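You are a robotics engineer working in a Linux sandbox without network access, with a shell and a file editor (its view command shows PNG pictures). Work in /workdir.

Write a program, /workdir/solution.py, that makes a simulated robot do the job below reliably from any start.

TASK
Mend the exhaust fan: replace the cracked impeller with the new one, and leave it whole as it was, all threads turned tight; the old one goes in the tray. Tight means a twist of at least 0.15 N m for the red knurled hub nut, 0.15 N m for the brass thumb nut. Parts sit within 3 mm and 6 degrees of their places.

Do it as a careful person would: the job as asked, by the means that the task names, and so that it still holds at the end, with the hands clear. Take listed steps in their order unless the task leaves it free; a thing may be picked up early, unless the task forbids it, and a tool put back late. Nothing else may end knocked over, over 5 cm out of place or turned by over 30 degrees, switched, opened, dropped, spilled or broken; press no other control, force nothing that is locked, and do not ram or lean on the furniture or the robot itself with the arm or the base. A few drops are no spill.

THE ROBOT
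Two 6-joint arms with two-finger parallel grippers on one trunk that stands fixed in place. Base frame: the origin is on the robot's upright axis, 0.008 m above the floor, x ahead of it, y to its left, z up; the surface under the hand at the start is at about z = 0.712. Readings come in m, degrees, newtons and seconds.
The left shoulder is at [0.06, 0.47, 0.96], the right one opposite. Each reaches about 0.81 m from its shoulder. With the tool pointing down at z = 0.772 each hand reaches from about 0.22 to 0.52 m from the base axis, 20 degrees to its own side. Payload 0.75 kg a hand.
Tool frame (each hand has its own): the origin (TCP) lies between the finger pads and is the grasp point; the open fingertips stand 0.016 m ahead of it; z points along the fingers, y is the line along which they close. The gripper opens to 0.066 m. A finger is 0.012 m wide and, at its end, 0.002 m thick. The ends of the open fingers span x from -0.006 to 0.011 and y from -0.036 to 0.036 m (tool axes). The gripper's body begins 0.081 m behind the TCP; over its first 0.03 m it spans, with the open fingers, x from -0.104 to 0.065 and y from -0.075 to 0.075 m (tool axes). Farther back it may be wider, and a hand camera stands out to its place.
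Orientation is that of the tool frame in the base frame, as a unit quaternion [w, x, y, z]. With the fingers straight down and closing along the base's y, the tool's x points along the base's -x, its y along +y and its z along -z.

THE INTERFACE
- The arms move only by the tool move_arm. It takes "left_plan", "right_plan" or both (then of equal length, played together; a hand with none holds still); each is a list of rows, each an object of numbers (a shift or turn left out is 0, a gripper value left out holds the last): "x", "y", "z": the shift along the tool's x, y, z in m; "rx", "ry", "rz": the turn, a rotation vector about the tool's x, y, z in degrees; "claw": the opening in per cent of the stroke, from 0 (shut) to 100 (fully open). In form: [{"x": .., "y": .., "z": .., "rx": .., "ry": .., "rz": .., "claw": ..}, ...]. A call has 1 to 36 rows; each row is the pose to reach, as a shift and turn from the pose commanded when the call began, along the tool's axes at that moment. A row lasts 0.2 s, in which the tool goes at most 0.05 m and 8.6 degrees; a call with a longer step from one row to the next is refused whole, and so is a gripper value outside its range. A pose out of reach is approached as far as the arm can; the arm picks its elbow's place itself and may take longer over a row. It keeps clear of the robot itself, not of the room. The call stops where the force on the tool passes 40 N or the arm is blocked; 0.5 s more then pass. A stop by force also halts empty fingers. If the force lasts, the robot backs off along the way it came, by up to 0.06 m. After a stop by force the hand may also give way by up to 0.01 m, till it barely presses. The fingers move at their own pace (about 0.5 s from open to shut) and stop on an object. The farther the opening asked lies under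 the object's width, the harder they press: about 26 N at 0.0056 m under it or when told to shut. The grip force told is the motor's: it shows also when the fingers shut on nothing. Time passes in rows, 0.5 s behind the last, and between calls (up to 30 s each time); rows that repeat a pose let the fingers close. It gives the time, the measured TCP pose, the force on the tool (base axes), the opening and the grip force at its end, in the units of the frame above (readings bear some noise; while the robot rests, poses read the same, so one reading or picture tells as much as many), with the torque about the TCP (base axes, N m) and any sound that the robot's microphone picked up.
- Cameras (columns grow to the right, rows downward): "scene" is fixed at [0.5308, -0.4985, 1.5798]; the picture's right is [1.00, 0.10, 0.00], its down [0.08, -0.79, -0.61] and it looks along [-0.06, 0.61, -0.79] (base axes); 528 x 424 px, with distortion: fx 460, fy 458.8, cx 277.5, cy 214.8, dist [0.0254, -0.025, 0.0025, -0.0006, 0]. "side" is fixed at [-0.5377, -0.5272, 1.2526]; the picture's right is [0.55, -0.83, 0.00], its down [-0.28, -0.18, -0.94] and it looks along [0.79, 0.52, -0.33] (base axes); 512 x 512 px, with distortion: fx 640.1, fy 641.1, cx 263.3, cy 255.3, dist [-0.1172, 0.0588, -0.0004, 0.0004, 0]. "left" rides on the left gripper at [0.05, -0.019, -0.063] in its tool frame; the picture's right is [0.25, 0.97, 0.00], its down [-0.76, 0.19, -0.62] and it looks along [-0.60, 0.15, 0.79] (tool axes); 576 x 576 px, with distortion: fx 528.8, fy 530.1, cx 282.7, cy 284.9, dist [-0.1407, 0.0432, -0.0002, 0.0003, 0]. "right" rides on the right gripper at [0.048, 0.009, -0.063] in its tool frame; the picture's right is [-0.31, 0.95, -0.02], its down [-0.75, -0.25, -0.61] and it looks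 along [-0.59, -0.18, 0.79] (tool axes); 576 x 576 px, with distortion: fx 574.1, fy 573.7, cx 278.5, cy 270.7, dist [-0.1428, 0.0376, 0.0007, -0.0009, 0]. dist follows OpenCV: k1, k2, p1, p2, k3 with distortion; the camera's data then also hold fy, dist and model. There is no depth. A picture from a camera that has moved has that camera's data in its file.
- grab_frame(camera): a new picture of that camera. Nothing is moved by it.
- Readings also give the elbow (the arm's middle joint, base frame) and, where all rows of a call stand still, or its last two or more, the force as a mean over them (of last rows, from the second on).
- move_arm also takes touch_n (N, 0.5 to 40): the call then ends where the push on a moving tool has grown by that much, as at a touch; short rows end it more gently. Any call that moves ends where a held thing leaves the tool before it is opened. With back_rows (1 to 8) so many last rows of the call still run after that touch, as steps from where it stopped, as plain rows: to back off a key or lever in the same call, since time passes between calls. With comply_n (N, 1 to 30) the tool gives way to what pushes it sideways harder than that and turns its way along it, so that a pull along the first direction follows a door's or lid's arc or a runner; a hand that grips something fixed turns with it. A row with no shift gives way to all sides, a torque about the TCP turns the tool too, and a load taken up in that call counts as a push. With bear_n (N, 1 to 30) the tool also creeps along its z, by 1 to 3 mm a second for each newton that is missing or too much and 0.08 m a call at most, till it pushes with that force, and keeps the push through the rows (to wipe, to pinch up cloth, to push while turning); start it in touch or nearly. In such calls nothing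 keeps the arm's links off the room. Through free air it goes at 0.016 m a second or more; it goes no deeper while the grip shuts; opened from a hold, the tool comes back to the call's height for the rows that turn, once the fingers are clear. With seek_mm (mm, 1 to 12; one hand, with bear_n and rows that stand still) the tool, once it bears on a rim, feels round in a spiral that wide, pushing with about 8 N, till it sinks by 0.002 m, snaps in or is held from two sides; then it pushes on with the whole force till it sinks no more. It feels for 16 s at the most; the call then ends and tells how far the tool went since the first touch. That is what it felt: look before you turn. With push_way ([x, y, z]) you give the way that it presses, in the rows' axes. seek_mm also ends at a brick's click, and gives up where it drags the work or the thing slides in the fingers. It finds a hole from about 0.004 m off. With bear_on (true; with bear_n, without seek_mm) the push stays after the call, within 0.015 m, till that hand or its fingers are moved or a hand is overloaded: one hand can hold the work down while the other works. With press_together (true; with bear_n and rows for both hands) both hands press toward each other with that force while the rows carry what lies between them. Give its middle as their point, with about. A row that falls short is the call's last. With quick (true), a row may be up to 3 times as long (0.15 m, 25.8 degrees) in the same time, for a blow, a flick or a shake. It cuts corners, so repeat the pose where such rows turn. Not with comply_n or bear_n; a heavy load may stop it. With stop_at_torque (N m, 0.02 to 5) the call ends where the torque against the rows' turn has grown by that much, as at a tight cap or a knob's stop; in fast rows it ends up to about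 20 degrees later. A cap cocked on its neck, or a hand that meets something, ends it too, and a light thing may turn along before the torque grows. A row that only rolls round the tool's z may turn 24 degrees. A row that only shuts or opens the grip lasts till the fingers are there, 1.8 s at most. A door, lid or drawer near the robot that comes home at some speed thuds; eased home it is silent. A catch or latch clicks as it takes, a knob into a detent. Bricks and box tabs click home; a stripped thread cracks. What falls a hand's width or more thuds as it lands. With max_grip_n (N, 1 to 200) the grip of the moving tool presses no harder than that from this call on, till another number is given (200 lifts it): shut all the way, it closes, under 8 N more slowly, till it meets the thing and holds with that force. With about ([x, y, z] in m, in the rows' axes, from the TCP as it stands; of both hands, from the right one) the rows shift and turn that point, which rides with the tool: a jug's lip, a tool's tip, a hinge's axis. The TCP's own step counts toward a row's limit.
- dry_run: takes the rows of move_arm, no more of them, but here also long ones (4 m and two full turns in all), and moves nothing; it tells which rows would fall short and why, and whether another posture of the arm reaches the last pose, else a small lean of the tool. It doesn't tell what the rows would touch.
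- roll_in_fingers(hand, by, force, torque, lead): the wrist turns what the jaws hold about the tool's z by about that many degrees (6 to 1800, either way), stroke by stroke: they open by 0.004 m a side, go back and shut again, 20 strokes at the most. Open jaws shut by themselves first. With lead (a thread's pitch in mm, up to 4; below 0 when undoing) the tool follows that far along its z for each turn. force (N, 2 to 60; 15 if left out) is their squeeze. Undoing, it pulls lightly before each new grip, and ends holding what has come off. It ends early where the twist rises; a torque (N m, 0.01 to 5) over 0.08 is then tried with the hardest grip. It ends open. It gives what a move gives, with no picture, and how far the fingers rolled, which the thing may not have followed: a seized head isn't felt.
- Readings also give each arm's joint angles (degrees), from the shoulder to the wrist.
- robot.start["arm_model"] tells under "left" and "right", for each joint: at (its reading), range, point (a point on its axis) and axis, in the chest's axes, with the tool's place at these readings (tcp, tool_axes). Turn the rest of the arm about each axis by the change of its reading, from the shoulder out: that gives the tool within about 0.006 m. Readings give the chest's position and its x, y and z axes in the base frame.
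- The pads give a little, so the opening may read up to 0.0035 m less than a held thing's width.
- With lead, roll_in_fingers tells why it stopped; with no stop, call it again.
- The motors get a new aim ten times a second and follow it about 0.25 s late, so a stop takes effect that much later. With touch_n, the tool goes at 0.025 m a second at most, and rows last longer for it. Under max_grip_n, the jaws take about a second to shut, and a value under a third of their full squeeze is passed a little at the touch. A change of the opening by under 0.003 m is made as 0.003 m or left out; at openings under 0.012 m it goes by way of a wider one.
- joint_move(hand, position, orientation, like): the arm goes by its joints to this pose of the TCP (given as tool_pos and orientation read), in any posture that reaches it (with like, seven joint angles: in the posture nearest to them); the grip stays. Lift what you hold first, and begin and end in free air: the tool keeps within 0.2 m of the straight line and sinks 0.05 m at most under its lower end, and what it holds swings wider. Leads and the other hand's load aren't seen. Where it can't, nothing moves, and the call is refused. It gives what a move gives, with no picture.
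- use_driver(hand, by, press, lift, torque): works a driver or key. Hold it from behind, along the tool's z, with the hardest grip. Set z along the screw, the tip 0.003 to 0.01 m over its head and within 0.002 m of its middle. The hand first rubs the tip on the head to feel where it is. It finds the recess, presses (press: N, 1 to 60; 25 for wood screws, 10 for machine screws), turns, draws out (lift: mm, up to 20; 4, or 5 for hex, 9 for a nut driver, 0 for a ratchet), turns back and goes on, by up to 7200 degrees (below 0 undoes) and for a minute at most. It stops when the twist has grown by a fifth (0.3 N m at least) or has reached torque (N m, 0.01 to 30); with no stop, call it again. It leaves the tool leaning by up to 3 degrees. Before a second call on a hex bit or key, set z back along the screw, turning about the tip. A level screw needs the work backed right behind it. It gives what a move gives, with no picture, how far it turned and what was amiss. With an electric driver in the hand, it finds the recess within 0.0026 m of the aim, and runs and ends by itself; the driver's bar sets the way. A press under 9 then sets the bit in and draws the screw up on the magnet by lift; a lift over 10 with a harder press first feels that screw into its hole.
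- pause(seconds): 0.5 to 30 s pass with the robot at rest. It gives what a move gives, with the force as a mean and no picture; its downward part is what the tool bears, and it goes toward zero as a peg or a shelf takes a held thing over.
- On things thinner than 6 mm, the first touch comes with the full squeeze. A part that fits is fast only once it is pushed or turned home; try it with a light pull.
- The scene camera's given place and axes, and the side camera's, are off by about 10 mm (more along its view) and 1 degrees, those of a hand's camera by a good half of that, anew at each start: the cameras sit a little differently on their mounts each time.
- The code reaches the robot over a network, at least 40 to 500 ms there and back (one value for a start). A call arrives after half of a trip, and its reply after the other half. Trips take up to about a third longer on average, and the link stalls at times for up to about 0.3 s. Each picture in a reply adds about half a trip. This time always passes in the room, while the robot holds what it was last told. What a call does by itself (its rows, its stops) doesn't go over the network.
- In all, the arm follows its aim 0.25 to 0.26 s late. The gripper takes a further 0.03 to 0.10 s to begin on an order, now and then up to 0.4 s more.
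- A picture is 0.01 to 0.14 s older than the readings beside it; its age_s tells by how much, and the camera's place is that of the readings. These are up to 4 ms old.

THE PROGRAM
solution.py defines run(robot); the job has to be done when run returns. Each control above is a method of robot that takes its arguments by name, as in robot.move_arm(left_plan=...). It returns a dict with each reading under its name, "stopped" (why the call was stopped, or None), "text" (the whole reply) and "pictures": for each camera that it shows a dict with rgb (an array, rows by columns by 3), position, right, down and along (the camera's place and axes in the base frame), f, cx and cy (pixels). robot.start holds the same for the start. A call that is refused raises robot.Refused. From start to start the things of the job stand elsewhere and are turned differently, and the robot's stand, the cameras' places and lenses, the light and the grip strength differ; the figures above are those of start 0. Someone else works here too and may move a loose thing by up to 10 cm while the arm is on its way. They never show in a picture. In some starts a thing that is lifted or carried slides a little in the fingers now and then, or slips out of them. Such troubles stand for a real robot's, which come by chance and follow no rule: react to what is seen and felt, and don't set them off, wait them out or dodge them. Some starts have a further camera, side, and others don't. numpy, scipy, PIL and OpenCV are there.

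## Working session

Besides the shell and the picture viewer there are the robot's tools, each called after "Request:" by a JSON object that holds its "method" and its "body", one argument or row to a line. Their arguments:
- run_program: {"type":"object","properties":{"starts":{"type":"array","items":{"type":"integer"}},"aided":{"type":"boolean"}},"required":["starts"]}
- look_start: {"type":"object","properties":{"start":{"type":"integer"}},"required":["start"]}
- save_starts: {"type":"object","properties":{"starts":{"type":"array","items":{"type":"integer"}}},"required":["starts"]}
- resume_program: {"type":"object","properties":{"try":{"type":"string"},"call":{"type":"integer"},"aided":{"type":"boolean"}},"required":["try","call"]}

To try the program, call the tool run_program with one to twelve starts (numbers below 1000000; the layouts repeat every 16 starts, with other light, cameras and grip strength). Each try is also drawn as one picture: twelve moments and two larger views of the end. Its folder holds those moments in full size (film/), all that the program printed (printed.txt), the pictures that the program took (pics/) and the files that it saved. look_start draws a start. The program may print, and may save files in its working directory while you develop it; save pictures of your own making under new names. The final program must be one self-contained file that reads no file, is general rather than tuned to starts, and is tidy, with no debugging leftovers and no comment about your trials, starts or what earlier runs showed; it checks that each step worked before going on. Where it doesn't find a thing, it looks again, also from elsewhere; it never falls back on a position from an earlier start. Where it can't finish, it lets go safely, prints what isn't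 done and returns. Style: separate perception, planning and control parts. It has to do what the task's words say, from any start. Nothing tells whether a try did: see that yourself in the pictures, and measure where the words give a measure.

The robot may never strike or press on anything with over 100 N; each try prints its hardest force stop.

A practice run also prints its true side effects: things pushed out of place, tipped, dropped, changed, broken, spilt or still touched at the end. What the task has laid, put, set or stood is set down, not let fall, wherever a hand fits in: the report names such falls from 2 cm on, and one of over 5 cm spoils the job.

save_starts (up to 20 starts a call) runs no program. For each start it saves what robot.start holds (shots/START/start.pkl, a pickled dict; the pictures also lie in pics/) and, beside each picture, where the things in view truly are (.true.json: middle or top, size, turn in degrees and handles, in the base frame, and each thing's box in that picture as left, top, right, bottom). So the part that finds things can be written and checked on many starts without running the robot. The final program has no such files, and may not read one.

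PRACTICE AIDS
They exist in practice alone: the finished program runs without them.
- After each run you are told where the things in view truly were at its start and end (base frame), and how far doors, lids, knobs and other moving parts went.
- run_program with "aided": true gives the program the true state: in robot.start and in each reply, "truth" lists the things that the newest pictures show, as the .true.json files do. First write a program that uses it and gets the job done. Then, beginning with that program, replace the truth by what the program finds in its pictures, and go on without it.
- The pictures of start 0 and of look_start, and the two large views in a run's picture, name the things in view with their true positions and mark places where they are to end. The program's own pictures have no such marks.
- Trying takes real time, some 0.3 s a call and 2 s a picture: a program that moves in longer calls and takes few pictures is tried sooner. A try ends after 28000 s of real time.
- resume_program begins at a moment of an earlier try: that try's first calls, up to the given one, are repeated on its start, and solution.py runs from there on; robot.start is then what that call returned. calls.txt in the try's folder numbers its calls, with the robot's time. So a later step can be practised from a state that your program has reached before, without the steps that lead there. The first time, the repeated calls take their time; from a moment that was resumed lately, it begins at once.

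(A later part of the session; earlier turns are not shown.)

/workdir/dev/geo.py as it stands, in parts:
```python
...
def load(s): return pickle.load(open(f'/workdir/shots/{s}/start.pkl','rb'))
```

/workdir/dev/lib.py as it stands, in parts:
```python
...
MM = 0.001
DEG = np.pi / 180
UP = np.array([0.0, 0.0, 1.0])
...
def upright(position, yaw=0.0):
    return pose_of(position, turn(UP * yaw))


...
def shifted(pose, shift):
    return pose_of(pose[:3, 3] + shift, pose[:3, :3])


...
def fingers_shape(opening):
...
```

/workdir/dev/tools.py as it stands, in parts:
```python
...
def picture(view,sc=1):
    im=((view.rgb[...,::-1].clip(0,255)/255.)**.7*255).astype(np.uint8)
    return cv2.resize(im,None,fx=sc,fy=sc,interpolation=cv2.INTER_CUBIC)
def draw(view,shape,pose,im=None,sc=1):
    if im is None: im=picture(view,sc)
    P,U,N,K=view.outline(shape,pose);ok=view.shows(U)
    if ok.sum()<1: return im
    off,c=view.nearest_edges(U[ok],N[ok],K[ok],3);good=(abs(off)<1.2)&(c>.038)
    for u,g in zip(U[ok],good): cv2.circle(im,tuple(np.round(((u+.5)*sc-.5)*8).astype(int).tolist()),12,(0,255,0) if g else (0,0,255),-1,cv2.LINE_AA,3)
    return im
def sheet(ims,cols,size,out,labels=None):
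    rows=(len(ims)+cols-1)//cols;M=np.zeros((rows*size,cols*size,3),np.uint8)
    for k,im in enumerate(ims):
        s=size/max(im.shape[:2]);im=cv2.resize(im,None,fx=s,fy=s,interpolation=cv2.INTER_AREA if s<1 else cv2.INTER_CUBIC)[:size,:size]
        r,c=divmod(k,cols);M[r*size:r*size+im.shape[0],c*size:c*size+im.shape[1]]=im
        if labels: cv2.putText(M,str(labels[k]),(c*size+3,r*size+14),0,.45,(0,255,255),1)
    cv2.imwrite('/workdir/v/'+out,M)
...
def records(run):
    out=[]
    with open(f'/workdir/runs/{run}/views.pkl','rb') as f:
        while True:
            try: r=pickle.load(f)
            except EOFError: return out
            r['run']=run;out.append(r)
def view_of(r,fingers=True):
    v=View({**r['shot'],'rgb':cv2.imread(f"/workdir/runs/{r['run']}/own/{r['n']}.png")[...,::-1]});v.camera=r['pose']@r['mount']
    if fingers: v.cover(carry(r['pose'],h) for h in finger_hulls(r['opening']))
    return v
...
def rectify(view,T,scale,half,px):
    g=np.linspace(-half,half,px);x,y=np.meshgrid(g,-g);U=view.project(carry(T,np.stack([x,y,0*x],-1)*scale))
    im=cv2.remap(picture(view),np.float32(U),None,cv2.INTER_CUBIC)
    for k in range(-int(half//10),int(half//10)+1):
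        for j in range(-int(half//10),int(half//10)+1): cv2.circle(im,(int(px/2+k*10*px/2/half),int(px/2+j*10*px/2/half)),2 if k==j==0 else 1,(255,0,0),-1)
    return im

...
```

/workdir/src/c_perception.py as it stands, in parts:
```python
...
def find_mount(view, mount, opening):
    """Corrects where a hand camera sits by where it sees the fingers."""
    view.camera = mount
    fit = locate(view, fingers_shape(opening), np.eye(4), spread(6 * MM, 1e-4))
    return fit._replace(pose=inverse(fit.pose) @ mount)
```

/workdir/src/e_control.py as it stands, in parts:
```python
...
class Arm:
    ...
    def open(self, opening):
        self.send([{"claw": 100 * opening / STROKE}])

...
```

Request:
{"method": "run_program", "body": {
  "starts": [0,1,2,4,5,7,8,9,10,13,14,15],
  "aided": true
}}

```text
start 0: the program ran to its end; ended at 73 s after 32 calls; force stops 0; side effects: none; picture: runs/015_start0/film.png
truly, at the start (base frame, m): new impeller middle [0.441, 0.078, 0.727], turned 40.0 degrees; brass collar middle [0.526, 0.205, 0.778], turned -118.0 degrees; wire guard middle [0.526, 0.205, 0.798], turned -73.0 degrees; red knurled hub nut middle [0.526, 0.205, 0.793], turned -118.0 degrees; brass thumb nut middle [0.497, 0.299, 0.785], turned -118.0 degrees; brass thumb nut middle [0.556, 0.11, 0.785], turned -118.0 degrees; cracked impeller middle [0.525, 0.202, 0.759], turned -118.0 degrees; fan scrap top [0.387, -0.118, 0.716], turned -81.0 degrees; green exhaust fan middle [0.526, 0.205, 0.753], turned -118.0 degrees; tray middle [0.387, -0.118, 0.722], turned -81.0 degrees; batten holder middle [0.579, -0.122, 0.733], turned -103.0 degrees; see-through carrier bag middle [0.59, -0.179, 0.77]
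truly, at the end (base frame, m): new impeller middle [0.441, 0.078, 0.727], turned 40.0 degrees; brass collar middle [0.526, 0.205, 0.778], turned -118.0 degrees; wire guard middle [0.526, 0.205, 0.798], turned -73.0 degrees; red knurled hub nut middle [0.526, 0.205, 0.793], turned -118.0 degrees; brass thumb nut middle [0.497, 0.299, 0.785], turned -118.0 degrees; brass thumb nut middle [0.556, 0.11, 0.785], turned -118.0 degrees; cracked impeller middle [0.525, 0.202, 0.759], turned -118.0 degrees; fan scrap top [0.387, -0.118, 0.716], turned -81.0 degrees; green exhaust fan middle [0.526, 0.205, 0.753], turned -118.0 degrees

start 1: the program ran to its end; ended at 62 s after 32 calls; force stops 0; side effects: none; picture: runs/015_start1/film.png
truly, at the start (base frame, m): new impeller middle [0.438, 0.075, 0.736], turned 19.0 degrees; brass collar middle [0.44, 0.273, 0.787], turned -83.0 degrees; wire guard middle [0.44, 0.273, 0.807], turned -38.0 degrees; red knurled hub nut middle [0.44, 0.273, 0.802], turned -83.0 degrees; brass thumb nut middle [0.362, 0.334, 0.794], turned -83.0 degrees; brass thumb nut middle [0.517, 0.212, 0.794], turned -83.0 degrees; cracked impeller middle [0.44, 0.27, 0.768], turned -83.0 degrees; fan scrap top [0.447, -0.086, 0.726], turned -102.0 degrees; green exhaust fan middle [0.44, 0.273, 0.762], turned -83.0 degrees; tray middle [0.447, -0.086, 0.732], turned -102.0 degrees; exhaust fan leaflet middle [0.744, 0.418, 0.854], turned -81.0 degrees; batten holder middle [0.61, -0.028, 0.744], turned -84.0 degrees; see-through carrier bag middle [0.638, -0.079, 0.78]; batten holder middle [0.615, -0.097, 0.744], turned -84.0 degrees; wide yellow tape roll middle [0.646, 0.044, 0.752], turned -84.0 degrees
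truly, at the end (base frame, m): new impeller middle [0.438, 0.075, 0.736], turned 19.0 degrees; brass collar middle [0.44, 0.273, 0.787], turned -83.0 degrees; wire guard middle [0.44, 0.273, 0.807], turned -38.0 degrees; red knurled hub nut middle [0.44, 0.273, 0.802], turned -83.0 degrees; brass thumb nut middle [0.362, 0.334, 0.794], turned -83.0 degrees; brass thumb nut middle [0.517, 0.212, 0.794], turned -83.0 degrees; cracked impeller middle [0.44, 0.27, 0.768], turned -83.0 degrees; fan scrap top [0.447, -0.086, 0.726], turned -102.0 degrees; green exhaust fan middle [0.44, 0.273, 0.762], turned -83.0 degrees; exhaust fan leaflet middle [0.744, 0.418, 0.854], turned -81.0 degrees
truly, parts that move: lamp holder push bar slides from -3 (shut) to 3 (open) mm: -3 at the start, -3 to -3 on the way, -3 at the end

start 2: the program ran to its end; ended at 62 s after 32 calls; force stops 0; side effects: none; picture: runs/015_start2/film.png
truly, at the start (base frame, m): new impeller middle [0.456, 0.018, 0.74], turned 78.0 degrees; wire guard middle [0.518, 0.178, 0.808], turned -61.0 degrees; red knurled hub nut middle [0.518, 0.178, 0.803], turned -106.0 degrees; brass thumb nut middle [0.471, 0.261, 0.795], turned -106.0 degrees; brass thumb nut middle [0.564, 0.096, 0.795], turned -106.0 degrees; cracked impeller middle [0.517, 0.175, 0.77], turned -106.0 degrees; fan scrap top [0.426, -0.207, 0.73], turned -99.0 degrees; tray middle [0.426, -0.207, 0.736], turned -99.0 degrees; green exhaust fan middle [0.518, 0.178, 0.765], turned -106.0 degrees; batten holder middle [0.613, -0.173, 0.746], turned -95.0 degrees; see-through carrier bag middle [0.632, -0.229, 0.785]; wide yellow tape roll middle [0.664, -0.11, 0.757], turned -95.0 degrees; batten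 holder middle [0.605, -0.242, 0.746], turned -95.0 degrees; screw box middle [0.607, -0.313, 0.744], turned -90.0 degrees; ceiling rose middle [0.695, -0.225, 0.78], turned -95.0 degrees; ceiling rose middle [0.718, -0.158, 0.742], turned -96.0 degrees
truly, at the end (base frame, m): new impeller middle [0.456, 0.018, 0.74], turned 78.0 degrees; brass collar middle [0.518, 0.178, 0.789], turned -106.0 degrees; wire guard middle [0.518, 0.178, 0.808], turned -61.0 degrees; red knurled hub nut middle [0.518, 0.178, 0.803], turned -106.0 degrees; brass thumb nut middle [0.471, 0.261, 0.795], turned -106.0 degrees; brass thumb nut middle [0.564, 0.096, 0.795], turned -106.0 degrees; cracked impeller middle [0.517, 0.175, 0.77], turned -106.0 degrees; fan scrap top [0.426, -0.207, 0.73], turned -99.0 degrees; green exhaust fan middle [0.518, 0.178, 0.765], turned -106.0 degrees

start 4: the program ran to its end; ended at 64 s after 31 calls; force stops 0; side effects: none; picture: runs/015_start4/film.png
truly, at the start (base frame, m): new impeller middle [0.418, 0.062, 0.727], turned -139.0 degrees; brass collar middle [0.486, 0.243, 0.778], turned -108.0 degrees; wire guard middle [0.486, 0.243, 0.797], turned -63.0 degrees; red knurled hub nut middle [0.486, 0.243, 0.793], turned -108.0 degrees; brass thumb nut middle [0.441, 0.33, 0.785], turned -108.0 degrees; brass thumb nut middle [0.53, 0.155, 0.785], turned -108.0 degrees; cracked impeller middle [0.485, 0.24, 0.759], turned -108.0 degrees; fan scrap top [0.405, -0.164, 0.717], turned -96.0 degrees; tray middle [0.405, -0.164, 0.723], turned -96.0 degrees; green exhaust fan middle [0.486, 0.243, 0.753], turned -108.0 degrees; batten holder middle [0.583, -0.117, 0.735], turned -98.0 degrees; see-through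 carrier bag middle [0.599, -0.173, 0.771]; wide yellow tape roll middle [0.637, -0.056, 0.743], turned -98.0 degrees; batten holder middle [0.571, -0.185, 0.735], turned -98.0 degrees; ceiling rose middle [0.662, -0.173, 0.766], turned -98.0 degrees; screw box middle [0.569, -0.256, 0.73], turned -93.0 degrees
truly, at the end (base frame, m): new impeller middle [0.418, 0.062, 0.727], turned -139.0 degrees; brass collar middle [0.486, 0.243, 0.778], turned -108.0 degrees; wire guard middle [0.486, 0.243, 0.797], turned -63.0 degrees; red knurled hub nut middle [0.486, 0.243, 0.793], turned -108.0 degrees; brass thumb nut middle [0.441, 0.33, 0.785], turned -108.0 degrees; brass thumb nut middle [0.53, 0.155, 0.785], turned -108.0 degrees; cracked impeller middle [0.485, 0.24, 0.759], turned -108.0 degrees; fan scrap top [0.405, -0.164, 0.717], turned -96.0 degrees; green exhaust fan middle [0.486, 0.243, 0.753], turned -108.0 degrees

start 5: the program ran to its end; ended at 67 s after 32 calls; force stops 0; side effects: none; picture: runs/015_start5/film.png
truly, at the start (base frame, m): new impeller middle [0.439, -0.144, 0.726], turned -39.0 degrees; wire guard middle [0.482, 0.26, 0.794], turned -49.0 degrees; red knurled hub nut middle [0.482, 0.26, 0.79], turned -94.0 degrees; brass thumb nut middle [0.419, 0.333, 0.782], turned -94.0 degrees; brass thumb nut middle [0.544, 0.186, 0.782], turned -94.0 degrees; cracked impeller middle [0.481, 0.256, 0.756], turned -94.0 degrees; fan scrap top [0.442, 0.047, 0.715], turned -74.0 degrees; green exhaust fan middle [0.482, 0.26, 0.751], turned -94.0 degrees; tray middle [0.442, 0.047, 0.721], turned -74.0 degrees; exhaust fan leaflet middle [0.764, 0.415, 0.844], turned -85.0 degrees
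truly, at the end (base frame, m): new impeller middle [0.439, -0.144, 0.726], turned -39.0 degrees; wire guard middle [0.482, 0.26, 0.794], turned -49.0 degrees; red knurled hub nut middle [0.482, 0.26, 0.79], turned -94.0 degrees; brass thumb nut middle [0.419, 0.333, 0.782], turned -94.0 degrees; brass thumb nut middle [0.544, 0.186, 0.782], turned -94.0 degrees; cracked impeller middle [0.481, 0.256, 0.756], turned -94.0 degrees; fan scrap top [0.442, 0.047, 0.715], turned -74.0 degrees; green exhaust fan middle [0.482, 0.26, 0.751], turned -94.0 degrees; exhaust fan leaflet middle [0.764, 0.415, 0.844], turned -85.0 degrees
truly, parts that move: lamp holder push bar slides from -3 (shut) to 3 (open) mm: -3 at the start, -3 to -3 on the way, -3 at the end

start 7: the program ran to its end; ended at 66 s after 32 calls; force stops 0; side effects: none; picture: runs/015_start7/film.png
truly, at the start (base frame, m): new impeller middle [0.298, -0.027, 0.724], turned 65.0 degrees; wire guard middle [0.36, 0.172, 0.792], turned -38.0 degrees; red knurled hub nut middle [0.36, 0.172, 0.787], turned -83.0 degrees; brass thumb nut middle [0.285, 0.23, 0.779], turned -83.0 degrees; brass thumb nut middle [0.434, 0.114, 0.779], turned -83.0 degrees; cracked impeller middle [0.36, 0.169, 0.754], turned -83.0 degrees; fan scrap top [0.234, -0.183, 0.715], turned -117.0 degrees; green exhaust fan middle [0.36, 0.172, 0.749], turned -83.0 degrees; tray middle [0.234, -0.183, 0.721], turned -117.0 degrees; see-through carrier bag middle [0.459, -0.215, 0.769]; wide yellow tape roll middle [0.494, -0.097, 0.739], turned -97.0 degrees; batten holder middle [0.442, -0.159, 0.731], turned -97.0 degrees; batten holder middle [0.432, -0.227, 0.731], turned -97.0 degrees; ceiling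 rose middle [0.522, -0.213, 0.765], turned -97.0 degrees; ceiling rose middle [0.548, -0.146, 0.727], turned -97.0 degrees; junction box middle [0.529, -0.217, 0.73], turned -117.0 degrees
truly, at the end (base frame, m): new impeller middle [0.298, -0.027, 0.724], turned 65.0 degrees; wire guard middle [0.36, 0.172, 0.792], turned -38.0 degrees; red knurled hub nut middle [0.36, 0.172, 0.787], turned -83.0 degrees; brass thumb nut middle [0.285, 0.23, 0.779], turned -83.0 degrees; brass thumb nut middle [0.434, 0.114, 0.779], turned -83.0 degrees; cracked impeller middle [0.36, 0.169, 0.754], turned -83.0 degrees; fan scrap top [0.234, -0.183, 0.715], turned -117.0 degrees; green exhaust fan middle [0.36, 0.172, 0.749], turned -83.0 degrees; lead's lamp holder middle [0.421, -0.425, 0.727], turned 112.0 degrees
truly, parts that move: lamp holder push bar slides from -3 (shut) to 3 (open) mm: -3 at the start, -3 to -3 on the way, -3 at the end

start 8: the program ran to its end; ended at 63 s after 31 calls; force stops 0; side effects: none; picture: runs/015_start8/film.png
truly, at the start (base frame, m): new impeller middle [0.361, -0.174, 0.738], turned 69.0 degrees; brass collar middle [0.419, 0.17, 0.787], turned -72.0 degrees; wire guard middle [0.419, 0.17, 0.805], turned -27.0 degrees; red knurled hub nut middle [0.419, 0.17, 0.8], turned -72.0 degrees; brass thumb nut middle [0.337, 0.213, 0.793], turned -72.0 degrees; brass thumb nut middle [0.502, 0.128, 0.793], turned -72.0 degrees; cracked impeller middle [0.42, 0.168, 0.768], turned -72.0 degrees; fan scrap top [0.378, -0.039, 0.728], turned -89.0 degrees; tray middle [0.378, -0.039, 0.734], turned -89.0 degrees; green exhaust fan middle [0.419, 0.17, 0.763], turned -72.0 degrees; batten holder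 middle [0.56, -0.142, 0.747], turned -90.0 degrees; wide yellow tape roll middle [0.604, -0.074, 0.753], turned -90.0 degrees; see-through carrier bag middle [0.584, -0.195, 0.783]; batten holder middle [0.558, -0.211, 0.747], turned -90.0 degrees; ceiling rose middle [0.646, -0.186, 0.779], turned -90.0 degrees; screw box middle [0.566, -0.282, 0.741], turned -85.0 degrees
truly, at the end (base frame, m): new impeller middle [0.361, -0.174, 0.738], turned 69.0 degrees; brass collar middle [0.419, 0.17, 0.787], turned -72.0 degrees; wire guard middle [0.419, 0.17, 0.805], turned -27.0 degrees; red knurled hub nut middle [0.419, 0.17, 0.8], turned -72.0 degrees; brass thumb nut middle [0.337, 0.213, 0.793], turned -72.0 degrees; brass thumb nut middle [0.502, 0.128, 0.793], turned -72.0 degrees; cracked impeller middle [0.42, 0.168, 0.768], turned -72.0 degrees; fan scrap top [0.378, -0.039, 0.728], turned -89.0 degrees; green exhaust fan middle [0.419, 0.17, 0.763], turned -72.0 degrees

start 9: the program ran to its end; ended at 63 s after 32 calls; force stops 0; side effects: none; picture: runs/015_start9/film.png
truly, at the start (base frame, m): new impeller middle [0.308, -0.063, 0.736], turned -103.0 degrees; brass collar middle [0.386, 0.152, 0.786], turned -102.0 degrees; wire guard middle [0.386, 0.152, 0.804], turned -57.0 degrees; red knurled hub nut middle [0.386, 0.152, 0.8], turned -102.0 degrees; brass thumb nut middle [0.334, 0.232, 0.792], turned -102.0 degrees; brass thumb nut middle [0.438, 0.072, 0.792], turned -102.0 degrees; cracked impeller middle [0.386, 0.149, 0.767], turned -102.0 degrees; fan scrap top [0.253, -0.239, 0.726], turned -118.0 degrees; see-through carrier bag middle [0.451, -0.263, 0.778]; wide yellow tape roll middle [0.497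, -0.152, 0.754], turned -103.0 degrees; batten holder middle [0.44, -0.206, 0.743], turned -103.0 degrees; green exhaust fan middle [0.386, 0.152, 0.761], turned -102.0 degrees; tray middle [0.253, -0.239, 0.731], turned -118.0 degrees; batten holder middle [0.423, -0.273, 0.743], turned -103.0 degrees; ceiling rose middle [0.514, -0.269, 0.778], turned -103.0 degrees; ceiling rose middle [0.546, -0.205, 0.738], turned -103.0 degrees
truly, at the end (base frame, m): new impeller middle [0.308, -0.063, 0.736], turned -103.0 degrees; brass collar middle [0.386, 0.152, 0.786], turned -102.0 degrees; wire guard middle [0.386, 0.152, 0.804], turned -57.0 degrees; red knurled hub nut middle [0.386, 0.152, 0.8], turned -102.0 degrees; brass thumb nut middle [0.334, 0.232, 0.792], turned -102.0 degrees; brass thumb nut middle [0.438, 0.072, 0.792], turned -102.0 degrees; cracked impeller middle [0.386, 0.149, 0.767], turned -102.0 degrees; fan scrap top [0.253, -0.239, 0.726], turned -118.0 degrees; lead's lamp holder middle [0.376, -0.465, 0.739], turned 131.0 degrees; lamp holder push bar middle [0.377, -0.468, 0.739], slid to -0.003 (shut -0.003, open 0.003); holder box middle [0.414, -0.589, 0.754], turned -103.0 degrees; tray middle [0.253, -0.239, 0.731], turned -118.0 degrees; fan plate box middle [0.409, -0.713, 0.778], turned -53.0 degrees; green exhaust fan middle [0.386, 0.152, 0.761], turned -102.0 degrees; screw box middle [0.415, -0.344, 0.739], turned -97.0 degrees; white cable coil middle [0.406, -0.716, 0.743], turned -103.0 degrees
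truly, parts that move: lamp holder push bar slides from -3 (shut) to 3 (open) mm: -3 at the start, -3 to -3 on the way, -3 at the end

start 10: the program ran to its end; ended at 68 s after 31 calls; force stops 0; side effects: none; picture: runs/015_start10/film.png
truly, at the start (base frame, m): new impeller middle [0.277, -0.03, 0.745], turned -116.0 degrees; brass collar middle [0.389, 0.168, 0.796], turned -98.0 degrees; wire guard middle [0.389, 0.168, 0.815], turned -53.0 degrees; red knurled hub nut middle [0.389, 0.168, 0.81], turned -98.0 degrees; brass thumb nut middle [0.329, 0.246, 0.802], turned -98.0 degrees; brass thumb nut middle [0.449, 0.089, 0.802], turned -98.0 degrees; cracked impeller middle [0.389, 0.165, 0.776], turned -98.0 degrees; fan scrap top [0.264, -0.193, 0.734], turned -97.0 degrees; tray middle [0.264, -0.193, 0.739], turned -97.0 degrees; green exhaust fan middle [0.389, 0.168, 0.77], turned -98.0 degrees; batten holder middle [0.456, -0.17, 0.75], turned -101.0 degrees; wide yellow tape roll middle [0.512, -0.113, 0.76], turned -102.0 degrees; see-through carrier bag middle [0.469, -0.227, 0.788]; batten holder middle [0.44, -0.238, 0.75], turned -101.0 degrees; ceiling rose middle [0.532, -0.23, 0.786], turned -101.0 degrees; screw box middle [0.434, -0.309, 0.747], turned -96.0 degrees
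truly, at the end (base frame, m): new impeller middle [0.277, -0.03, 0.745], turned -116.0 degrees; brass collar middle [0.389, 0.168, 0.796], turned -98.0 degrees; wire guard middle [0.389, 0.168, 0.815], turned -53.0 degrees; red knurled hub nut middle [0.389, 0.168, 0.81], turned -98.0 degrees; brass thumb nut middle [0.329, 0.246, 0.802], turned -98.0 degrees; brass thumb nut middle [0.449, 0.089, 0.802], turned -98.0 degrees; cracked impeller middle [0.389, 0.165, 0.776], turned -98.0 degrees; fan scrap top [0.264, -0.193, 0.734], turned -97.0 degrees; holder box middle [0.441, -0.554, 0.761], turned -101.0 degrees; tray middle [0.264, -0.193, 0.739], turned -97.0 degrees; lead's lamp holder middle [0.466, -0.412, 0.747], turned 92.0 degrees; screw box middle [0.434, -0.309, 0.747], turned -96.0 degrees; white cable coil middle [0.43, -0.677, 0.751], turned -97.0 degrees; green exhaust fan middle [0.389, 0.168, 0.77], turned -98.0 degrees; batten holder middle [0.44, -0.238, 0.75], turned -101.0 degrees; white carrier bag middle [0.539, -0.636, 0.794]

start 13: the program ran to its end; ended at 62 s after 31 calls; force stops 0; side effects: none; picture: runs/015_start13/film.png
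truly, at the start (base frame, m): new impeller middle [0.414, 0.111, 0.731], turned -83.0 degrees; brass collar middle [0.457, 0.3, 0.78], turned -73.0 degrees; wire guard middle [0.457, 0.3, 0.798], turned -28.0 degrees; red knurled hub nut middle [0.457, 0.3, 0.794], turned -73.0 degrees; brass thumb nut middle [0.373, 0.344, 0.786], turned -73.0 degrees; brass thumb nut middle [0.54, 0.255, 0.786], turned -73.0 degrees; cracked impeller middle [0.458, 0.297, 0.761], turned -73.0 degrees; fan scrap top [0.441, -0.054, 0.721], turned -85.0 degrees; tray middle [0.441, -0.054, 0.727], turned -85.0 degrees; green exhaust fan middle [0.457, 0.3, 0.755], turned -73.0 degrees; batten holder middle [0.616, -0.011, 0.737], turned -84.0 degrees; see-through carrier bag middle [0.644, -0.062, 0.775]; batten holder middle [0.621, -0.08, 0.737], turned -84.0 degrees
truly, at the end (base frame, m): new impeller middle [0.414, 0.111, 0.731], turned -83.0 degrees; wire guard middle [0.457, 0.3, 0.798], turned -28.0 degrees; red knurled hub nut middle [0.457, 0.3, 0.794], turned -73.0 degrees; brass thumb nut middle [0.373, 0.344, 0.786], turned -73.0 degrees; brass thumb nut middle [0.54, 0.255, 0.786], turned -73.0 degrees; cracked impeller middle [0.458, 0.297, 0.761], turned -73.0 degrees; fan scrap top [0.441, -0.054, 0.721], turned -85.0 degrees; green exhaust fan middle [0.457, 0.3, 0.755], turned -73.0 degrees; exhaust fan leaflet middle [0.712, 0.463, 0.849], turned -85.0 degrees
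truly, parts that move: lamp holder push bar slides from -3 (shut) to 3 (open) mm: -3 at the start, -3 to -3 on the way, -3 at the end

start 14: the program ran to its end; ended at 63 s after 32 calls; force stops 0; side effects: none; picture: runs/015_start14/film.png
truly, at the start (base frame, m): new impeller middle [0.457, -0.009, 0.734], turned -110.0 degrees; brass collar middle [0.5, 0.154, 0.783], turned -119.0 degrees; wire guard middle [0.5, 0.154, 0.801], turned -74.0 degrees; red knurled hub nut middle [0.5, 0.154, 0.797], turned -119.0 degrees; brass thumb nut middle [0.474, 0.244, 0.789], turned -119.0 degrees; brass thumb nut middle [0.527, 0.063, 0.789], turned -119.0 degrees; cracked impeller middle [0.499, 0.151, 0.764], turned -119.0 degrees; fan scrap top [0.336, -0.172, 0.723], turned -104.0 degrees; tray middle [0.336, -0.172, 0.729], turned -104.0 degrees; green exhaust fan middle [0.5, 0.154, 0.758], turned -119.0 degrees; batten holder middle [0.552, -0.201, 0.742], turned -102.0 degrees; see-through carrier bag middle [0.564, -0.258, 0.778]; wide yellow tape roll middle [0.609, -0.145, 0.749], turned -103.0 degrees; batten holder middle [0.535, -0.268, 0.742], turned -102.0 degrees; ceiling rose middle [0.627, -0.263, 0.772], turned -102.0 degrees; screw box middle [0.528, -0.339, 0.737], turned -97.0 degrees
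truly, at the end (base frame, m): new impeller middle [0.457, -0.009, 0.734], turned -110.0 degrees; brass collar middle [0.5, 0.154, 0.783], turned -119.0 degrees; wire guard middle [0.5, 0.154, 0.801], turned -74.0 degrees; red knurled hub nut middle [0.5, 0.154, 0.797], turned -119.0 degrees; brass thumb nut middle [0.474, 0.244, 0.789], turned -119.0 degrees; brass thumb nut middle [0.527, 0.063, 0.789], turned -119.0 degrees; cracked impeller middle [0.499, 0.151, 0.764], turned -119.0 degrees; fan scrap top [0.336, -0.172, 0.723], turned -104.0 degrees; green exhaust fan middle [0.5, 0.154, 0.758], turned -119.0 degrees

start 15: the program ran to its end; ended at 64 s after 31 calls; force stops 0; side effects: none; picture: runs/015_start15/film.png
truly, at the start (base frame, m): new impeller middle [0.278, -0.241, 0.738], turned -153.0 degrees; brass collar middle [0.438, 0.153, 0.789], turned -91.0 degrees; wire guard middle [0.438, 0.153, 0.808], turned -46.0 degrees; red knurled hub nut middle [0.438, 0.153, 0.803], turned -91.0 degrees; brass thumb nut middle [0.37, 0.223, 0.795], turned -91.0 degrees; brass thumb nut middle [0.506, 0.084, 0.795], turned -91.0 degrees; cracked impeller middle [0.438, 0.15, 0.769], turned -91.0 degrees; fan scrap top [0.382, -0.05, 0.728], turned -81.0 degrees; tray middle [0.382, -0.05, 0.733], turned -81.0 degrees; green exhaust fan middle [0.438, 0.153, 0.764], turned -91.0 degrees; wide yellow tape roll middle [0.569, -0.158, 0.754], turned -102.0 degrees; batten holder middle [0.513, -0.216, 0.745], turned -102.0 degrees; see-through carrier bag middle [0.525, -0.272, 0.781]; batten holder middle [0.497, -0.283, 0.745], turned -102.0 degrees; ceiling rose middle [0.589, -0.276, 0.776], turned -102.0 degrees;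 ceiling rose middle [0.619, -0.211, 0.739], turned -101.0 degrees
truly, at the end (base frame, m): new impeller middle [0.278, -0.241, 0.738], turned -153.0 degrees; brass collar middle [0.438, 0.153, 0.789], turned -91.0 degrees; wire guard middle [0.438, 0.153, 0.808], turned -46.0 degrees; red knurled hub nut middle [0.438, 0.153, 0.803], turned -91.0 degrees; brass thumb nut middle [0.37, 0.223, 0.795], turned -91.0 degrees; brass thumb nut middle [0.506, 0.084, 0.795], turned -91.0 degrees; cracked impeller middle [0.438, 0.15, 0.769], turned -91.0 degrees; fan scrap top [0.382, -0.05, 0.728], turned -81.0 degrees; green exhaust fan middle [0.438, 0.153, 0.764], turned -91.0 degrees; lead's lamp holder middle [0.46, -0.453, 0.741], turned 140.0 degrees
truly, parts that move: lamp holder push bar slides from -3 (shut) to 3 (open) mm: -3 at the start, -3 to -3 on the way, -3 at the end
```

```bash
cd /workdir && cut -c1-420 runs/015_start7/out.txt; grep -l Trace runs/015*/out.txt; cat > dev/t15.py <<'E'
from tools import *
ims=[];lab=[]
for run in('015_start7','015_start13'):
    for r in records(run):
        if r['tag']!='cal': ims.append(picture(view_of(r)));lab.append(r['side']+r['tag'])
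    ims.append(ims[-1]*0);lab.append('')
sheet(ims,6,280,'a.png',lab)
E
python dev/t15.py
```

```text
[ 48.6  12.3 -61.2] [ 48.9  12.2 -63.4] (np.float64(0.9880952380952381), np.int64(83))
[ 51.8 -14.7 -65.3] [ 44.1 -13.4 -70.8] (np.float64(0.8333333333333334), np.int64(70))
Traceback (most recent call last):
  File "solution.py", line 26, in run
    tr=th('scrap')
  File "solution.py", line 11, in th
    def th(n): return np.array([t for k,t in T.items() if n in k][0]['centre'])
                               ~~~~~~~~~~~~~~~~~~~~~~~~~~~~~~~~~~~~~^^^^^^^^^^
KeyError: 'centre'
runs/015_start0/out.txt
runs/015_start1/out.txt
runs/015_start10/out.txt
runs/015_start13/out.txt
runs/015_start14/out.txt
runs/015_start15/out.txt
runs/015_start2/out.txt
runs/015_start4/out.txt
runs/015_start5/out.txt
runs/015_start7/out.txt
runs/015_start8/out.txt
runs/015_start9/out.txt
```

View /workdir/v/a.png

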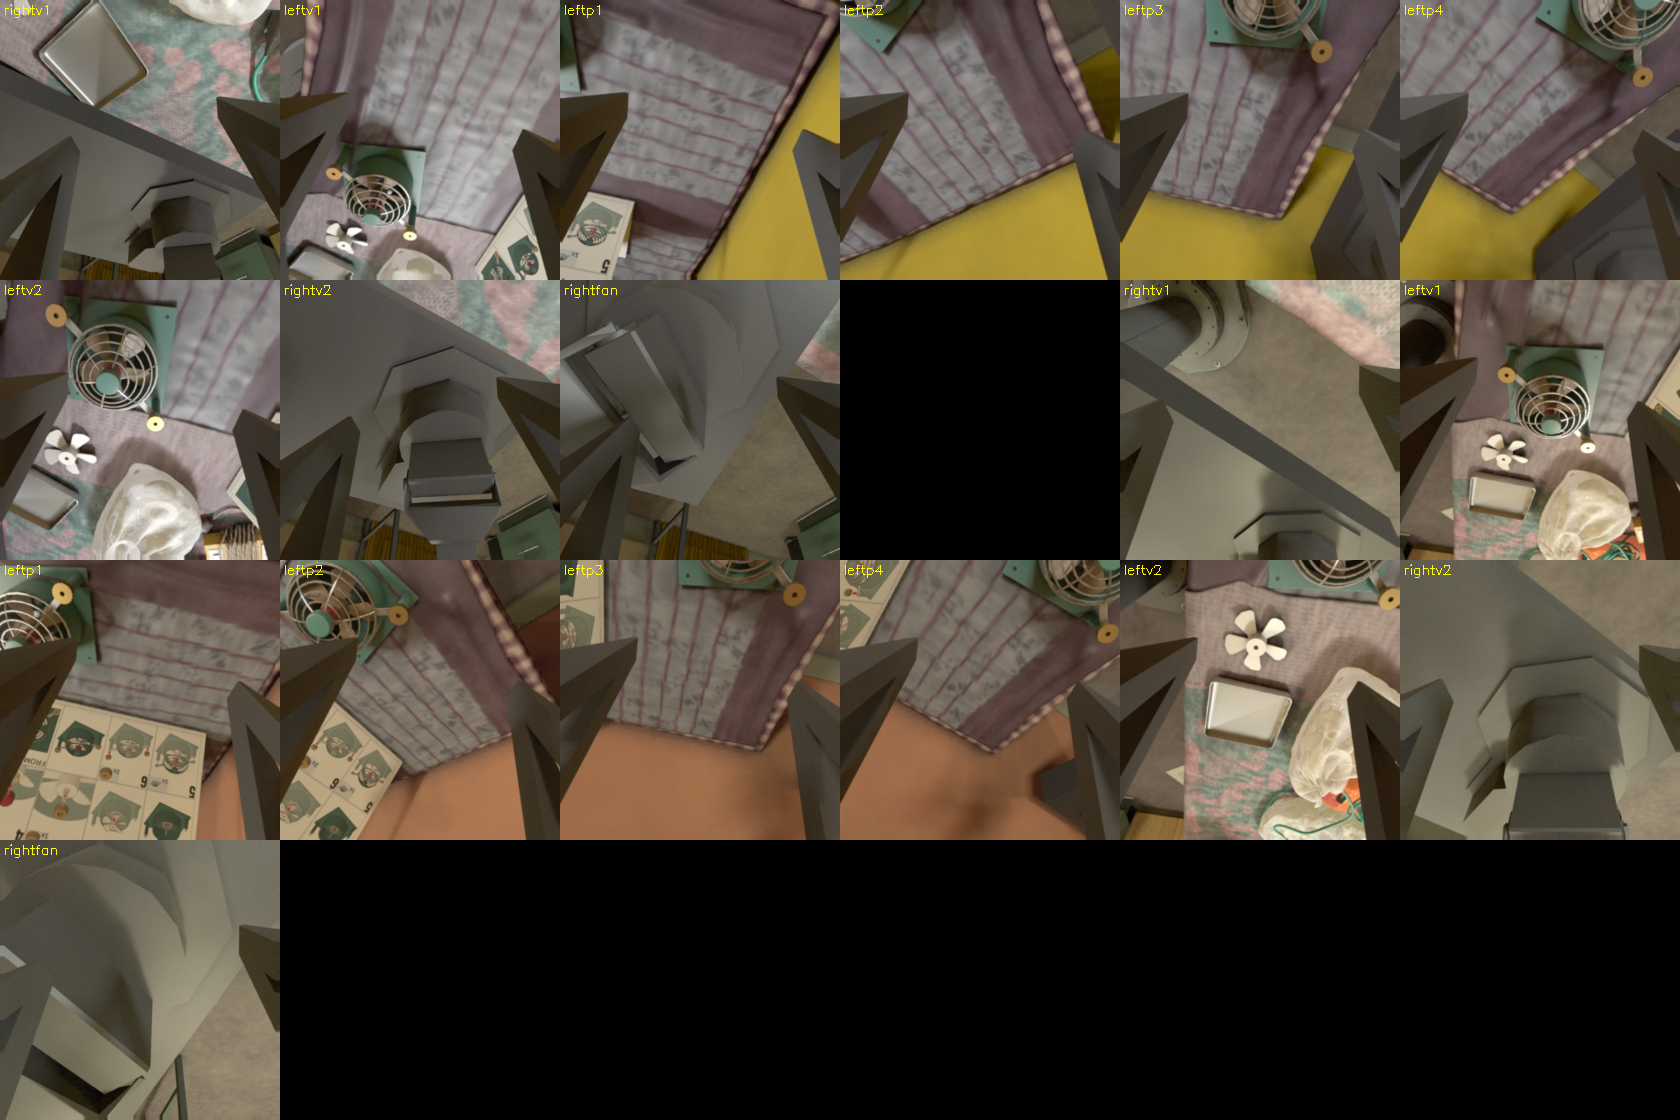

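```bash
cd /workdir && grep ' r ' runs/015_start7/calls.log | cut -c1-250; python - <<'E'
import pickle,numpy as np
st=pickle.load(open('/workdir/shots/7/start.pkl','rb'))
for s in('left','right'):
    m=st['arm_model'][s];print(s,m['at'],np.round(m['axis'],2).tolist(),m['range'])
E
head -qn2 runs/015*/out.txt | cut -c1-60 | paste - -
```

```text
1 joint r t1/1 1 {}  [ 287.4  -35.9 1050.7] j7 62.3 F [-2.0, -3.6, -2.0] Tz -0.03 w 66.0 0.1 
2 move_ r t5/3 19 {'x': -29.9, 'y': -165.8, 'z': 8.3, 'rz': 116.1, 'claw': 60.6}  [ 319.5 -201.1 1041.3] j7 161.6 F [3.2, 3.6, 2.0] Tz 0.02 w 40.0 0.1 
3 move_ r t7/4 18 {'x': -134.1, 'y': 99.8, 'z': 9.7, 'rz': 115.7, 'claw': 60.6}  [ 324.6 -229.  1040.1] j7 175.1 F [5.1, 3.4, 2.0] Tz 0.03 w 40.0 0.1 ['right hand out of reach, approached as far as the arm can: row 4 (row 4: joint 6 at its end (1 is 
4 move_ r t8/5 10 {'x': 48.8, 'y': 23.9, 'z': 5.9, 'rz': 38.3, 'claw': 60.6}  [ 325.3 -229.2 1040.4] j7 175.2 F [4.4, 3.9, 2.5] Tz -0.05 w 40.0 0.0 ['right hand out of reach, approached as far as the arm can: row 1 (row 1: joint 6 at its end (1 is at
6 move_ r t9/7 1 {'claw': 100.0}  [ 325.6 -229.6 1040.4] j7 175.2 F [2.13, 2.09, 0.02] Tz 0.01 w 66.0 0.0 
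25 move_ r t48/36 15 {'x': -163.2, 'y': 25.5, 'z': -8.3, 'rz': -118.6}  [ 233.1 -363.4 1051.4] j7 46.3 F [1.9, 1.8, 0.8] Tz 0.01 w 66.0 0.0 
26 move_ r t54/39 24 {'x': 50.3, 'y': -29.6, 'z': 8.9, 'rz': 118.8}  [ 177.4 -380.4 1044.8] j7 169.6 F [2.7, 1.8, 1.9] Tz 0.04 w 66.0 0.1 
27 move_ r t55/40 4 {'z': -4.9, 'rz': 1.8}  [ 174.4 -382.4 1046.8] j7 171.4 F [-1.9, -0.5, -2.7] Tz -0.02 w 66.0 0.0 
29 move_ r t59/43 15 {'x': 156.8, 'y': 152.3, 'z': -15.8, 'rz': -118.3}  [ 391.8 -380.4 1059.5] j7 31.8 F [-4.4, -1.6, -2.5] Tz 0.05 w 66.0 0.0 
30 move_ r t64/47 23 {'x': 246.6, 'y': -199.4, 'z': 51.1, 'rz': 117.0}  [ 101.5 -497.1 1015.9] j7 98.6 F [1.5, -1.1, 3.2] Tz 0.02 w 66.0 0.0 
31 move_ r t66/48 5 {'x': -13.5, 'y': -7.3, 'z': -5.1, 'rz': 6.3}  [  85.2 -500.7 1015.8] j7 93.2 F [-0.4, 0.2, -3.1] Tz 0.04 w 66.0 0.1 
left [39.35, 2.79, 0.01, 94.85, -0.04, 83.21, 39.28] [[0.0, 0.0, -1.0], [0.63, 0.77, 0.0], [0.0, 0.0, 0.0], [0.63, 0.77, 0.0], [-0.77, 0.63, 0.13], [0.63, 0.77, 0.0], [0.01, -0.01, 1.0]] [[-175.0, 175.0], [-104.0, 70.0], [0.0, 0.0], [2.0, 178.0], [-175.0, 175.0], [-105.0, 126.0], [-175.0, 175.0]]
right [62.36, 29.45, 0.01, 49.32, 0.05, 102.18, 62.27] [[0.0, 0.0, 1.0], [-0.89, 0.46, 0.0], [0.0, 0.0, 0.0], [-0.89, 0.46, 0.0], [0.46, 0.87, 0.19], [-0.89, 0.46, 0.0], [-0.01, -0.01, -1.0]] [[-175.0, 175.0], [-104.0, 70.0], [0.0, 0.0], [2.0, 178.0], [-175.0, 175.0], [-105.0, 126.0], [-175.0, 175.0]]
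[ 49.8   8.7 -62. ] [ 46.6   7.5 -57.8] (np.float64(0.857142	[ 48.9 -18.  -61.7] [ 49.7 -16.7 -58.4] (np.float64(0.690476
[ 50.9  14.8 -63.3] [ 47.6  20.1 -55.8] (np.float64(0.936708	[ 50.2 -11.2 -63.6] [ 51.7  -8.4 -62.3] (np.float64(0.666666
[ 52.9  18.3 -65.1] [ 54.8  14.5 -56.4] (np.float64(0.845238	[ 43.4 -18.2 -61.7] [ 47.5 -16.8 -68.5] (np.float64(0.726190
[ 54.   13.7 -64.9] [ 40.9  13.9 -58. ] (np.float64(0.583333	[ 45.6 -15.3 -63.9] [ 53.6 -14.6 -69.8] (np.float64(0.904761
[ 55.9   9.  -64.2] [ 65.5   8.  -59.5] (np.float64(0.821428	[ 50.8 -13.6 -65. ] [ 44.3 -16.1 -65.4] (np.float64(0.654761
[ 50.7  18.1 -61.3] [ 51.6  24.7 -72.9] (np.float64(0.690476	[ 49.5 -16.1 -65.6] [ 45.1 -19.2 -67.5] (np.float64(0.690476
[ 48.8  15.5 -63. ] [ 40.3  12.9 -64.9] (np.float64(0.619047	[ 50.9 -15.7 -63.9] [ 48.6 -24.8 -71.5] (np.float64(0.916666
[ 58.2  12.9 -66.7] [ 59.2  19.  -67.7] (np.float64(0.714285	[ 51.9 -16.3 -60.4] [ 55.9 -16.9 -59.9] (np.float64(0.988095
[ 51.8  10.5 -64.2] [ 43.9  13.  -52.1] (np.float64(0.785714	[ 43.8 -14.2 -63.2] [ 42.4 -14.  -62.7] (np.float64(0.940476
[ 48.6  12.3 -61.2] [ 48.9  12.2 -63.4] (np.float64(0.988095	[ 51.8 -14.7 -65.3] [ 44.1 -13.4 -70.8] (np.float64(0.833333
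[ 50.9  11.9 -61.4] [ 51.1   6.7 -63.6] (np.float64(0.738095	[ 52.2  -7.8 -65.6] [ 45.9  -9.7 -58.8] (np.float64(0.785714
[ 54.6  13.9 -61.9] [ 47.4  11.5 -60.3] (np.float64(0.666666	[ 42.7 -17.6 -62.4] [ 41.9 -21.7 -61.5] (np.float64(0.833333
```

```bash
cd /workdir && grep -o "\['right hand.*" runs/015_start7/calls.log | head -1 | cut -c1-900; cat > dev/t15.py <<'E'
from tools import *
ims=[];lab=[]
for run in sorted(glob.glob('runs/015_*')):
    for r in records(run[5:]):
        if r['tag']=='cal':
            v=view_of(r,False);f=find_mount(v,r['mount'],r['opening']);v.camera=f.pose
            if f.share<.73: ims.append(draw(v,fingers_shape(r['opening']),np.eye(4))[100:500]);lab.append(run[9:]+r['side']+' %.2f'%f.share)
print(len(ims));ims=ims[:9]
cv2.imwrite('v/a.png',np.vstack([np.hstack(ims[i:i+3]) for i in(0,3,6)]))
E
python dev/t15.py
```

```text
['right hand out of reach, approached as far as the arm can: row 4 (row 4: joint 6 at its end (1 is at the shoulder); short by 0.01 m and 8.0 degrees)']
10
```

View /workdir/v/a.png

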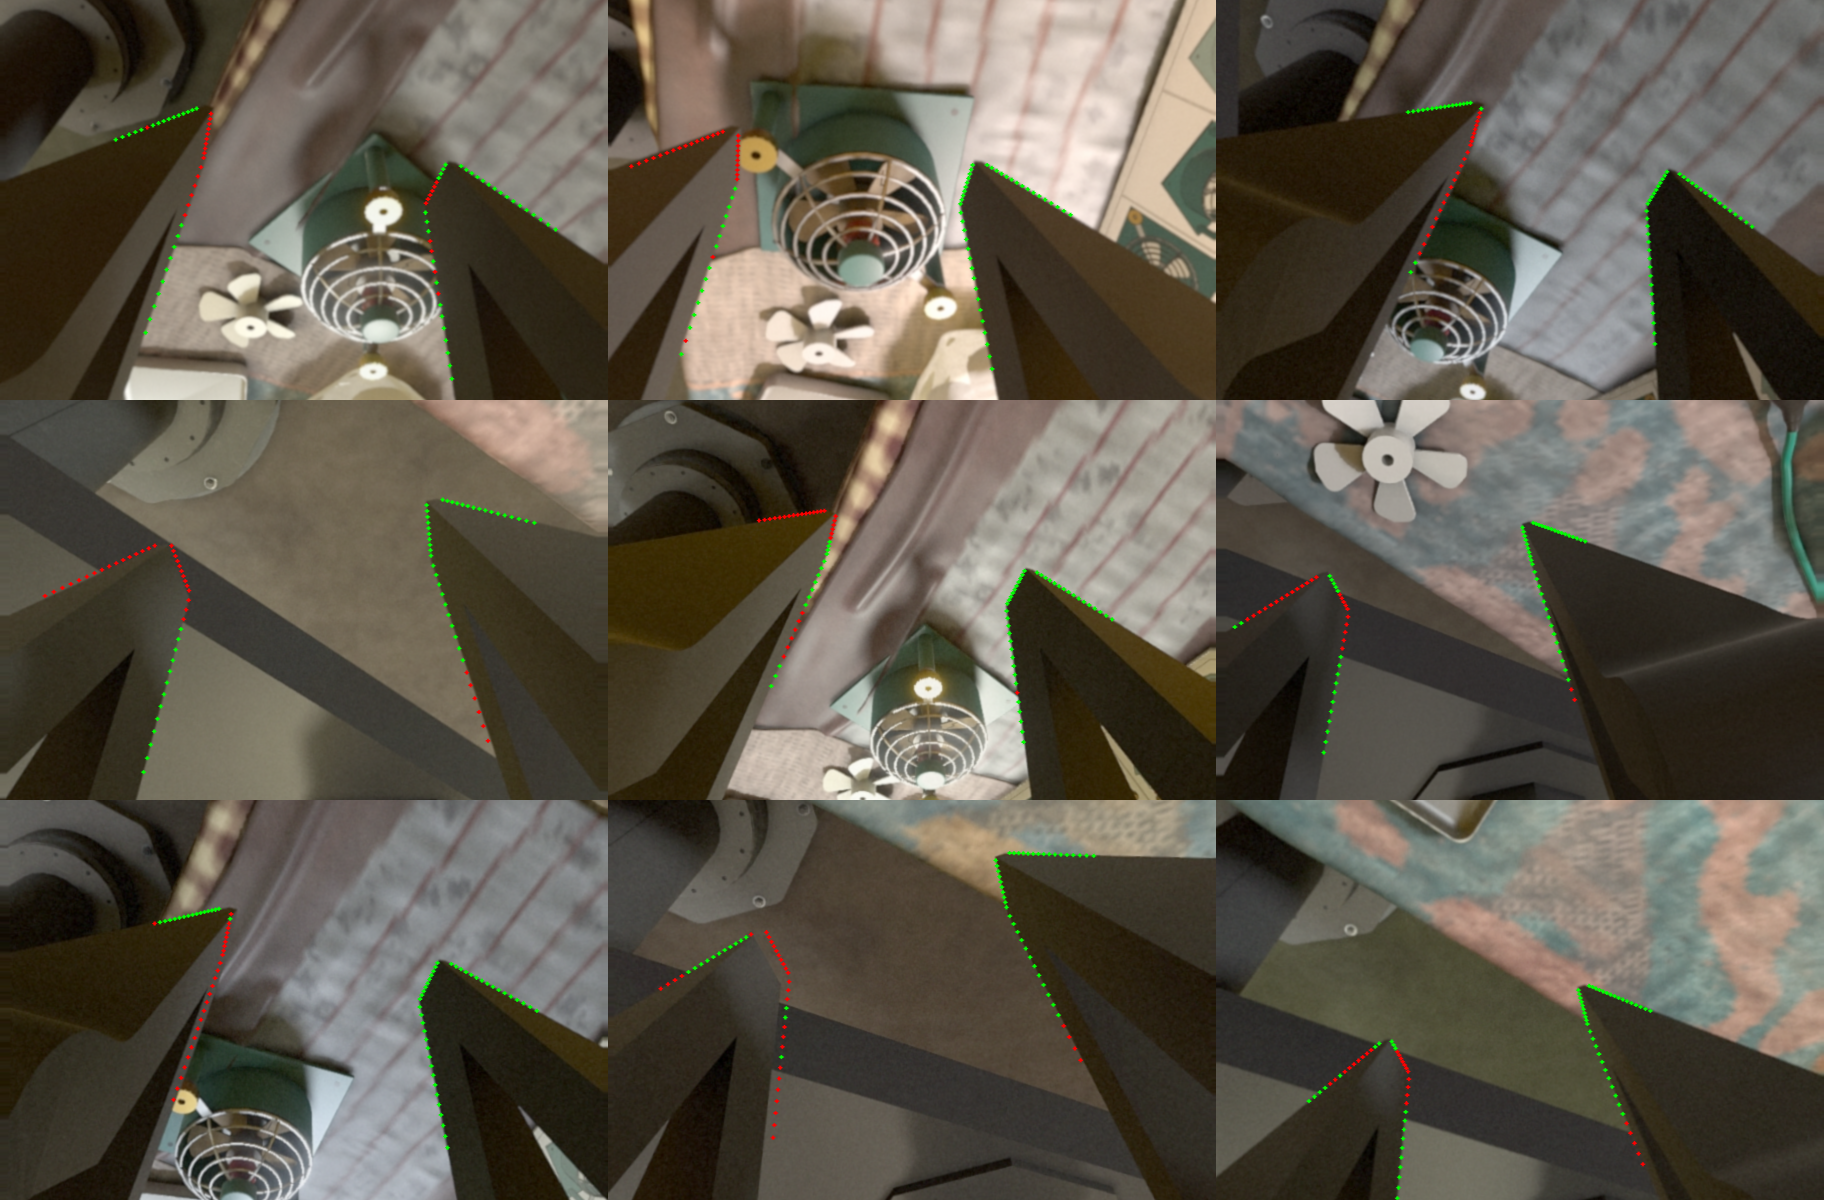

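```bash
cd /workdir && cat >> dev/tools.py <<'E'
def truths(run):
    T={}
    for r in records(run):
        for t in r['truth']: t.setdefault('centre',t.get('top'));T.setdefault(t['name'],t)
    return T
def foot(t,add=0): return upright([*t['centre'][:2],t['foot_top_z'][0]],(t['yaw']+add)*DEG)
def runs(pat): return [r.split('/')[-1] for r in sorted(glob.glob('/workdir/runs/'+pat+'*'),key=lambda s:int(s.split('start')[-1]))]
E
cat > dev/t15.py <<'E'
from tools import *
ims=[];lab=[]
for run in runs('015'):
    T=truths(run);f=T['green exhaust fan'];t=T['tray'];print(run,f['size'][0]/.17,t['size'],t['foot_top_z'],T['fan scrap'].get('size'),t['size'][0]/f['size'][0]*170,T['new impeller']['size'][0]/f['size'][0]*170)
    r=[r for r in records(run) if r['tag']=='v2' and r['side']=='left'][0];v=view_of(r)
    ims.append(rectify(v,shifted(foot(t),UP*.02),MM,125,300))
sheet(ims,6,300,'a.png')
E
python dev/t15.py
```

```text
015_start0 0.9823529411764705 [0.16, 0.16, 0.019] [0.712, 0.731] [0.154, 0.154] 162.874251497006 109.94011976047904
015_start1 0.9823529411764705 [0.151, 0.151, 0.021] [0.721, 0.742] [0.145, 0.145] 153.71257485029938 109.94011976047904
015_start2 0.9411764705882353 [0.155, 0.155, 0.02] [0.726, 0.746] [0.149, 0.149] 164.6875 109.43749999999999
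015_start4 0.9764705882352941 [0.14, 0.14, 0.021] [0.713, 0.734] [0.134, 0.134] 143.3734939759036 109.57831325301203
015_start5 0.9588235294117646 [0.155, 0.155, 0.019] [0.711, 0.73] [0.149, 0.149] 161.6564417177914 109.50920245398773
015_start7 0.9411764705882353 [0.143, 0.143, 0.022] [0.71, 0.732] [0.137, 0.137] 151.9375 109.43749999999999
015_start8 0.9235294117647058 [0.139, 0.139, 0.018] [0.725, 0.743] [0.134, 0.134] 150.5095541401274 109.36305732484078
015_start9 0.9470588235294117 [0.15, 0.15, 0.019] [0.722, 0.741] [0.144, 0.144] 158.38509316770185 109.8136645962733
015_start10 0.9823529411764705 [0.156, 0.156, 0.019] [0.73, 0.748] [0.149, 0.149] 158.80239520958082 109.94011976047904
015_start13 0.9470588235294117 [0.16, 0.16, 0.021] [0.717, 0.737] [0.154, 0.154] 168.944099378882 108.75776397515527
015_start14 0.9411764705882353 [0.152, 0.152, 0.019] [0.72, 0.739] [0.146, 0.146] 161.5 109.43749999999999
015_start15 0.9647058823529412 [0.14, 0.14, 0.019] [0.724, 0.743] [0.135, 0.135] 145.1219512195122 109.87804878048779
```

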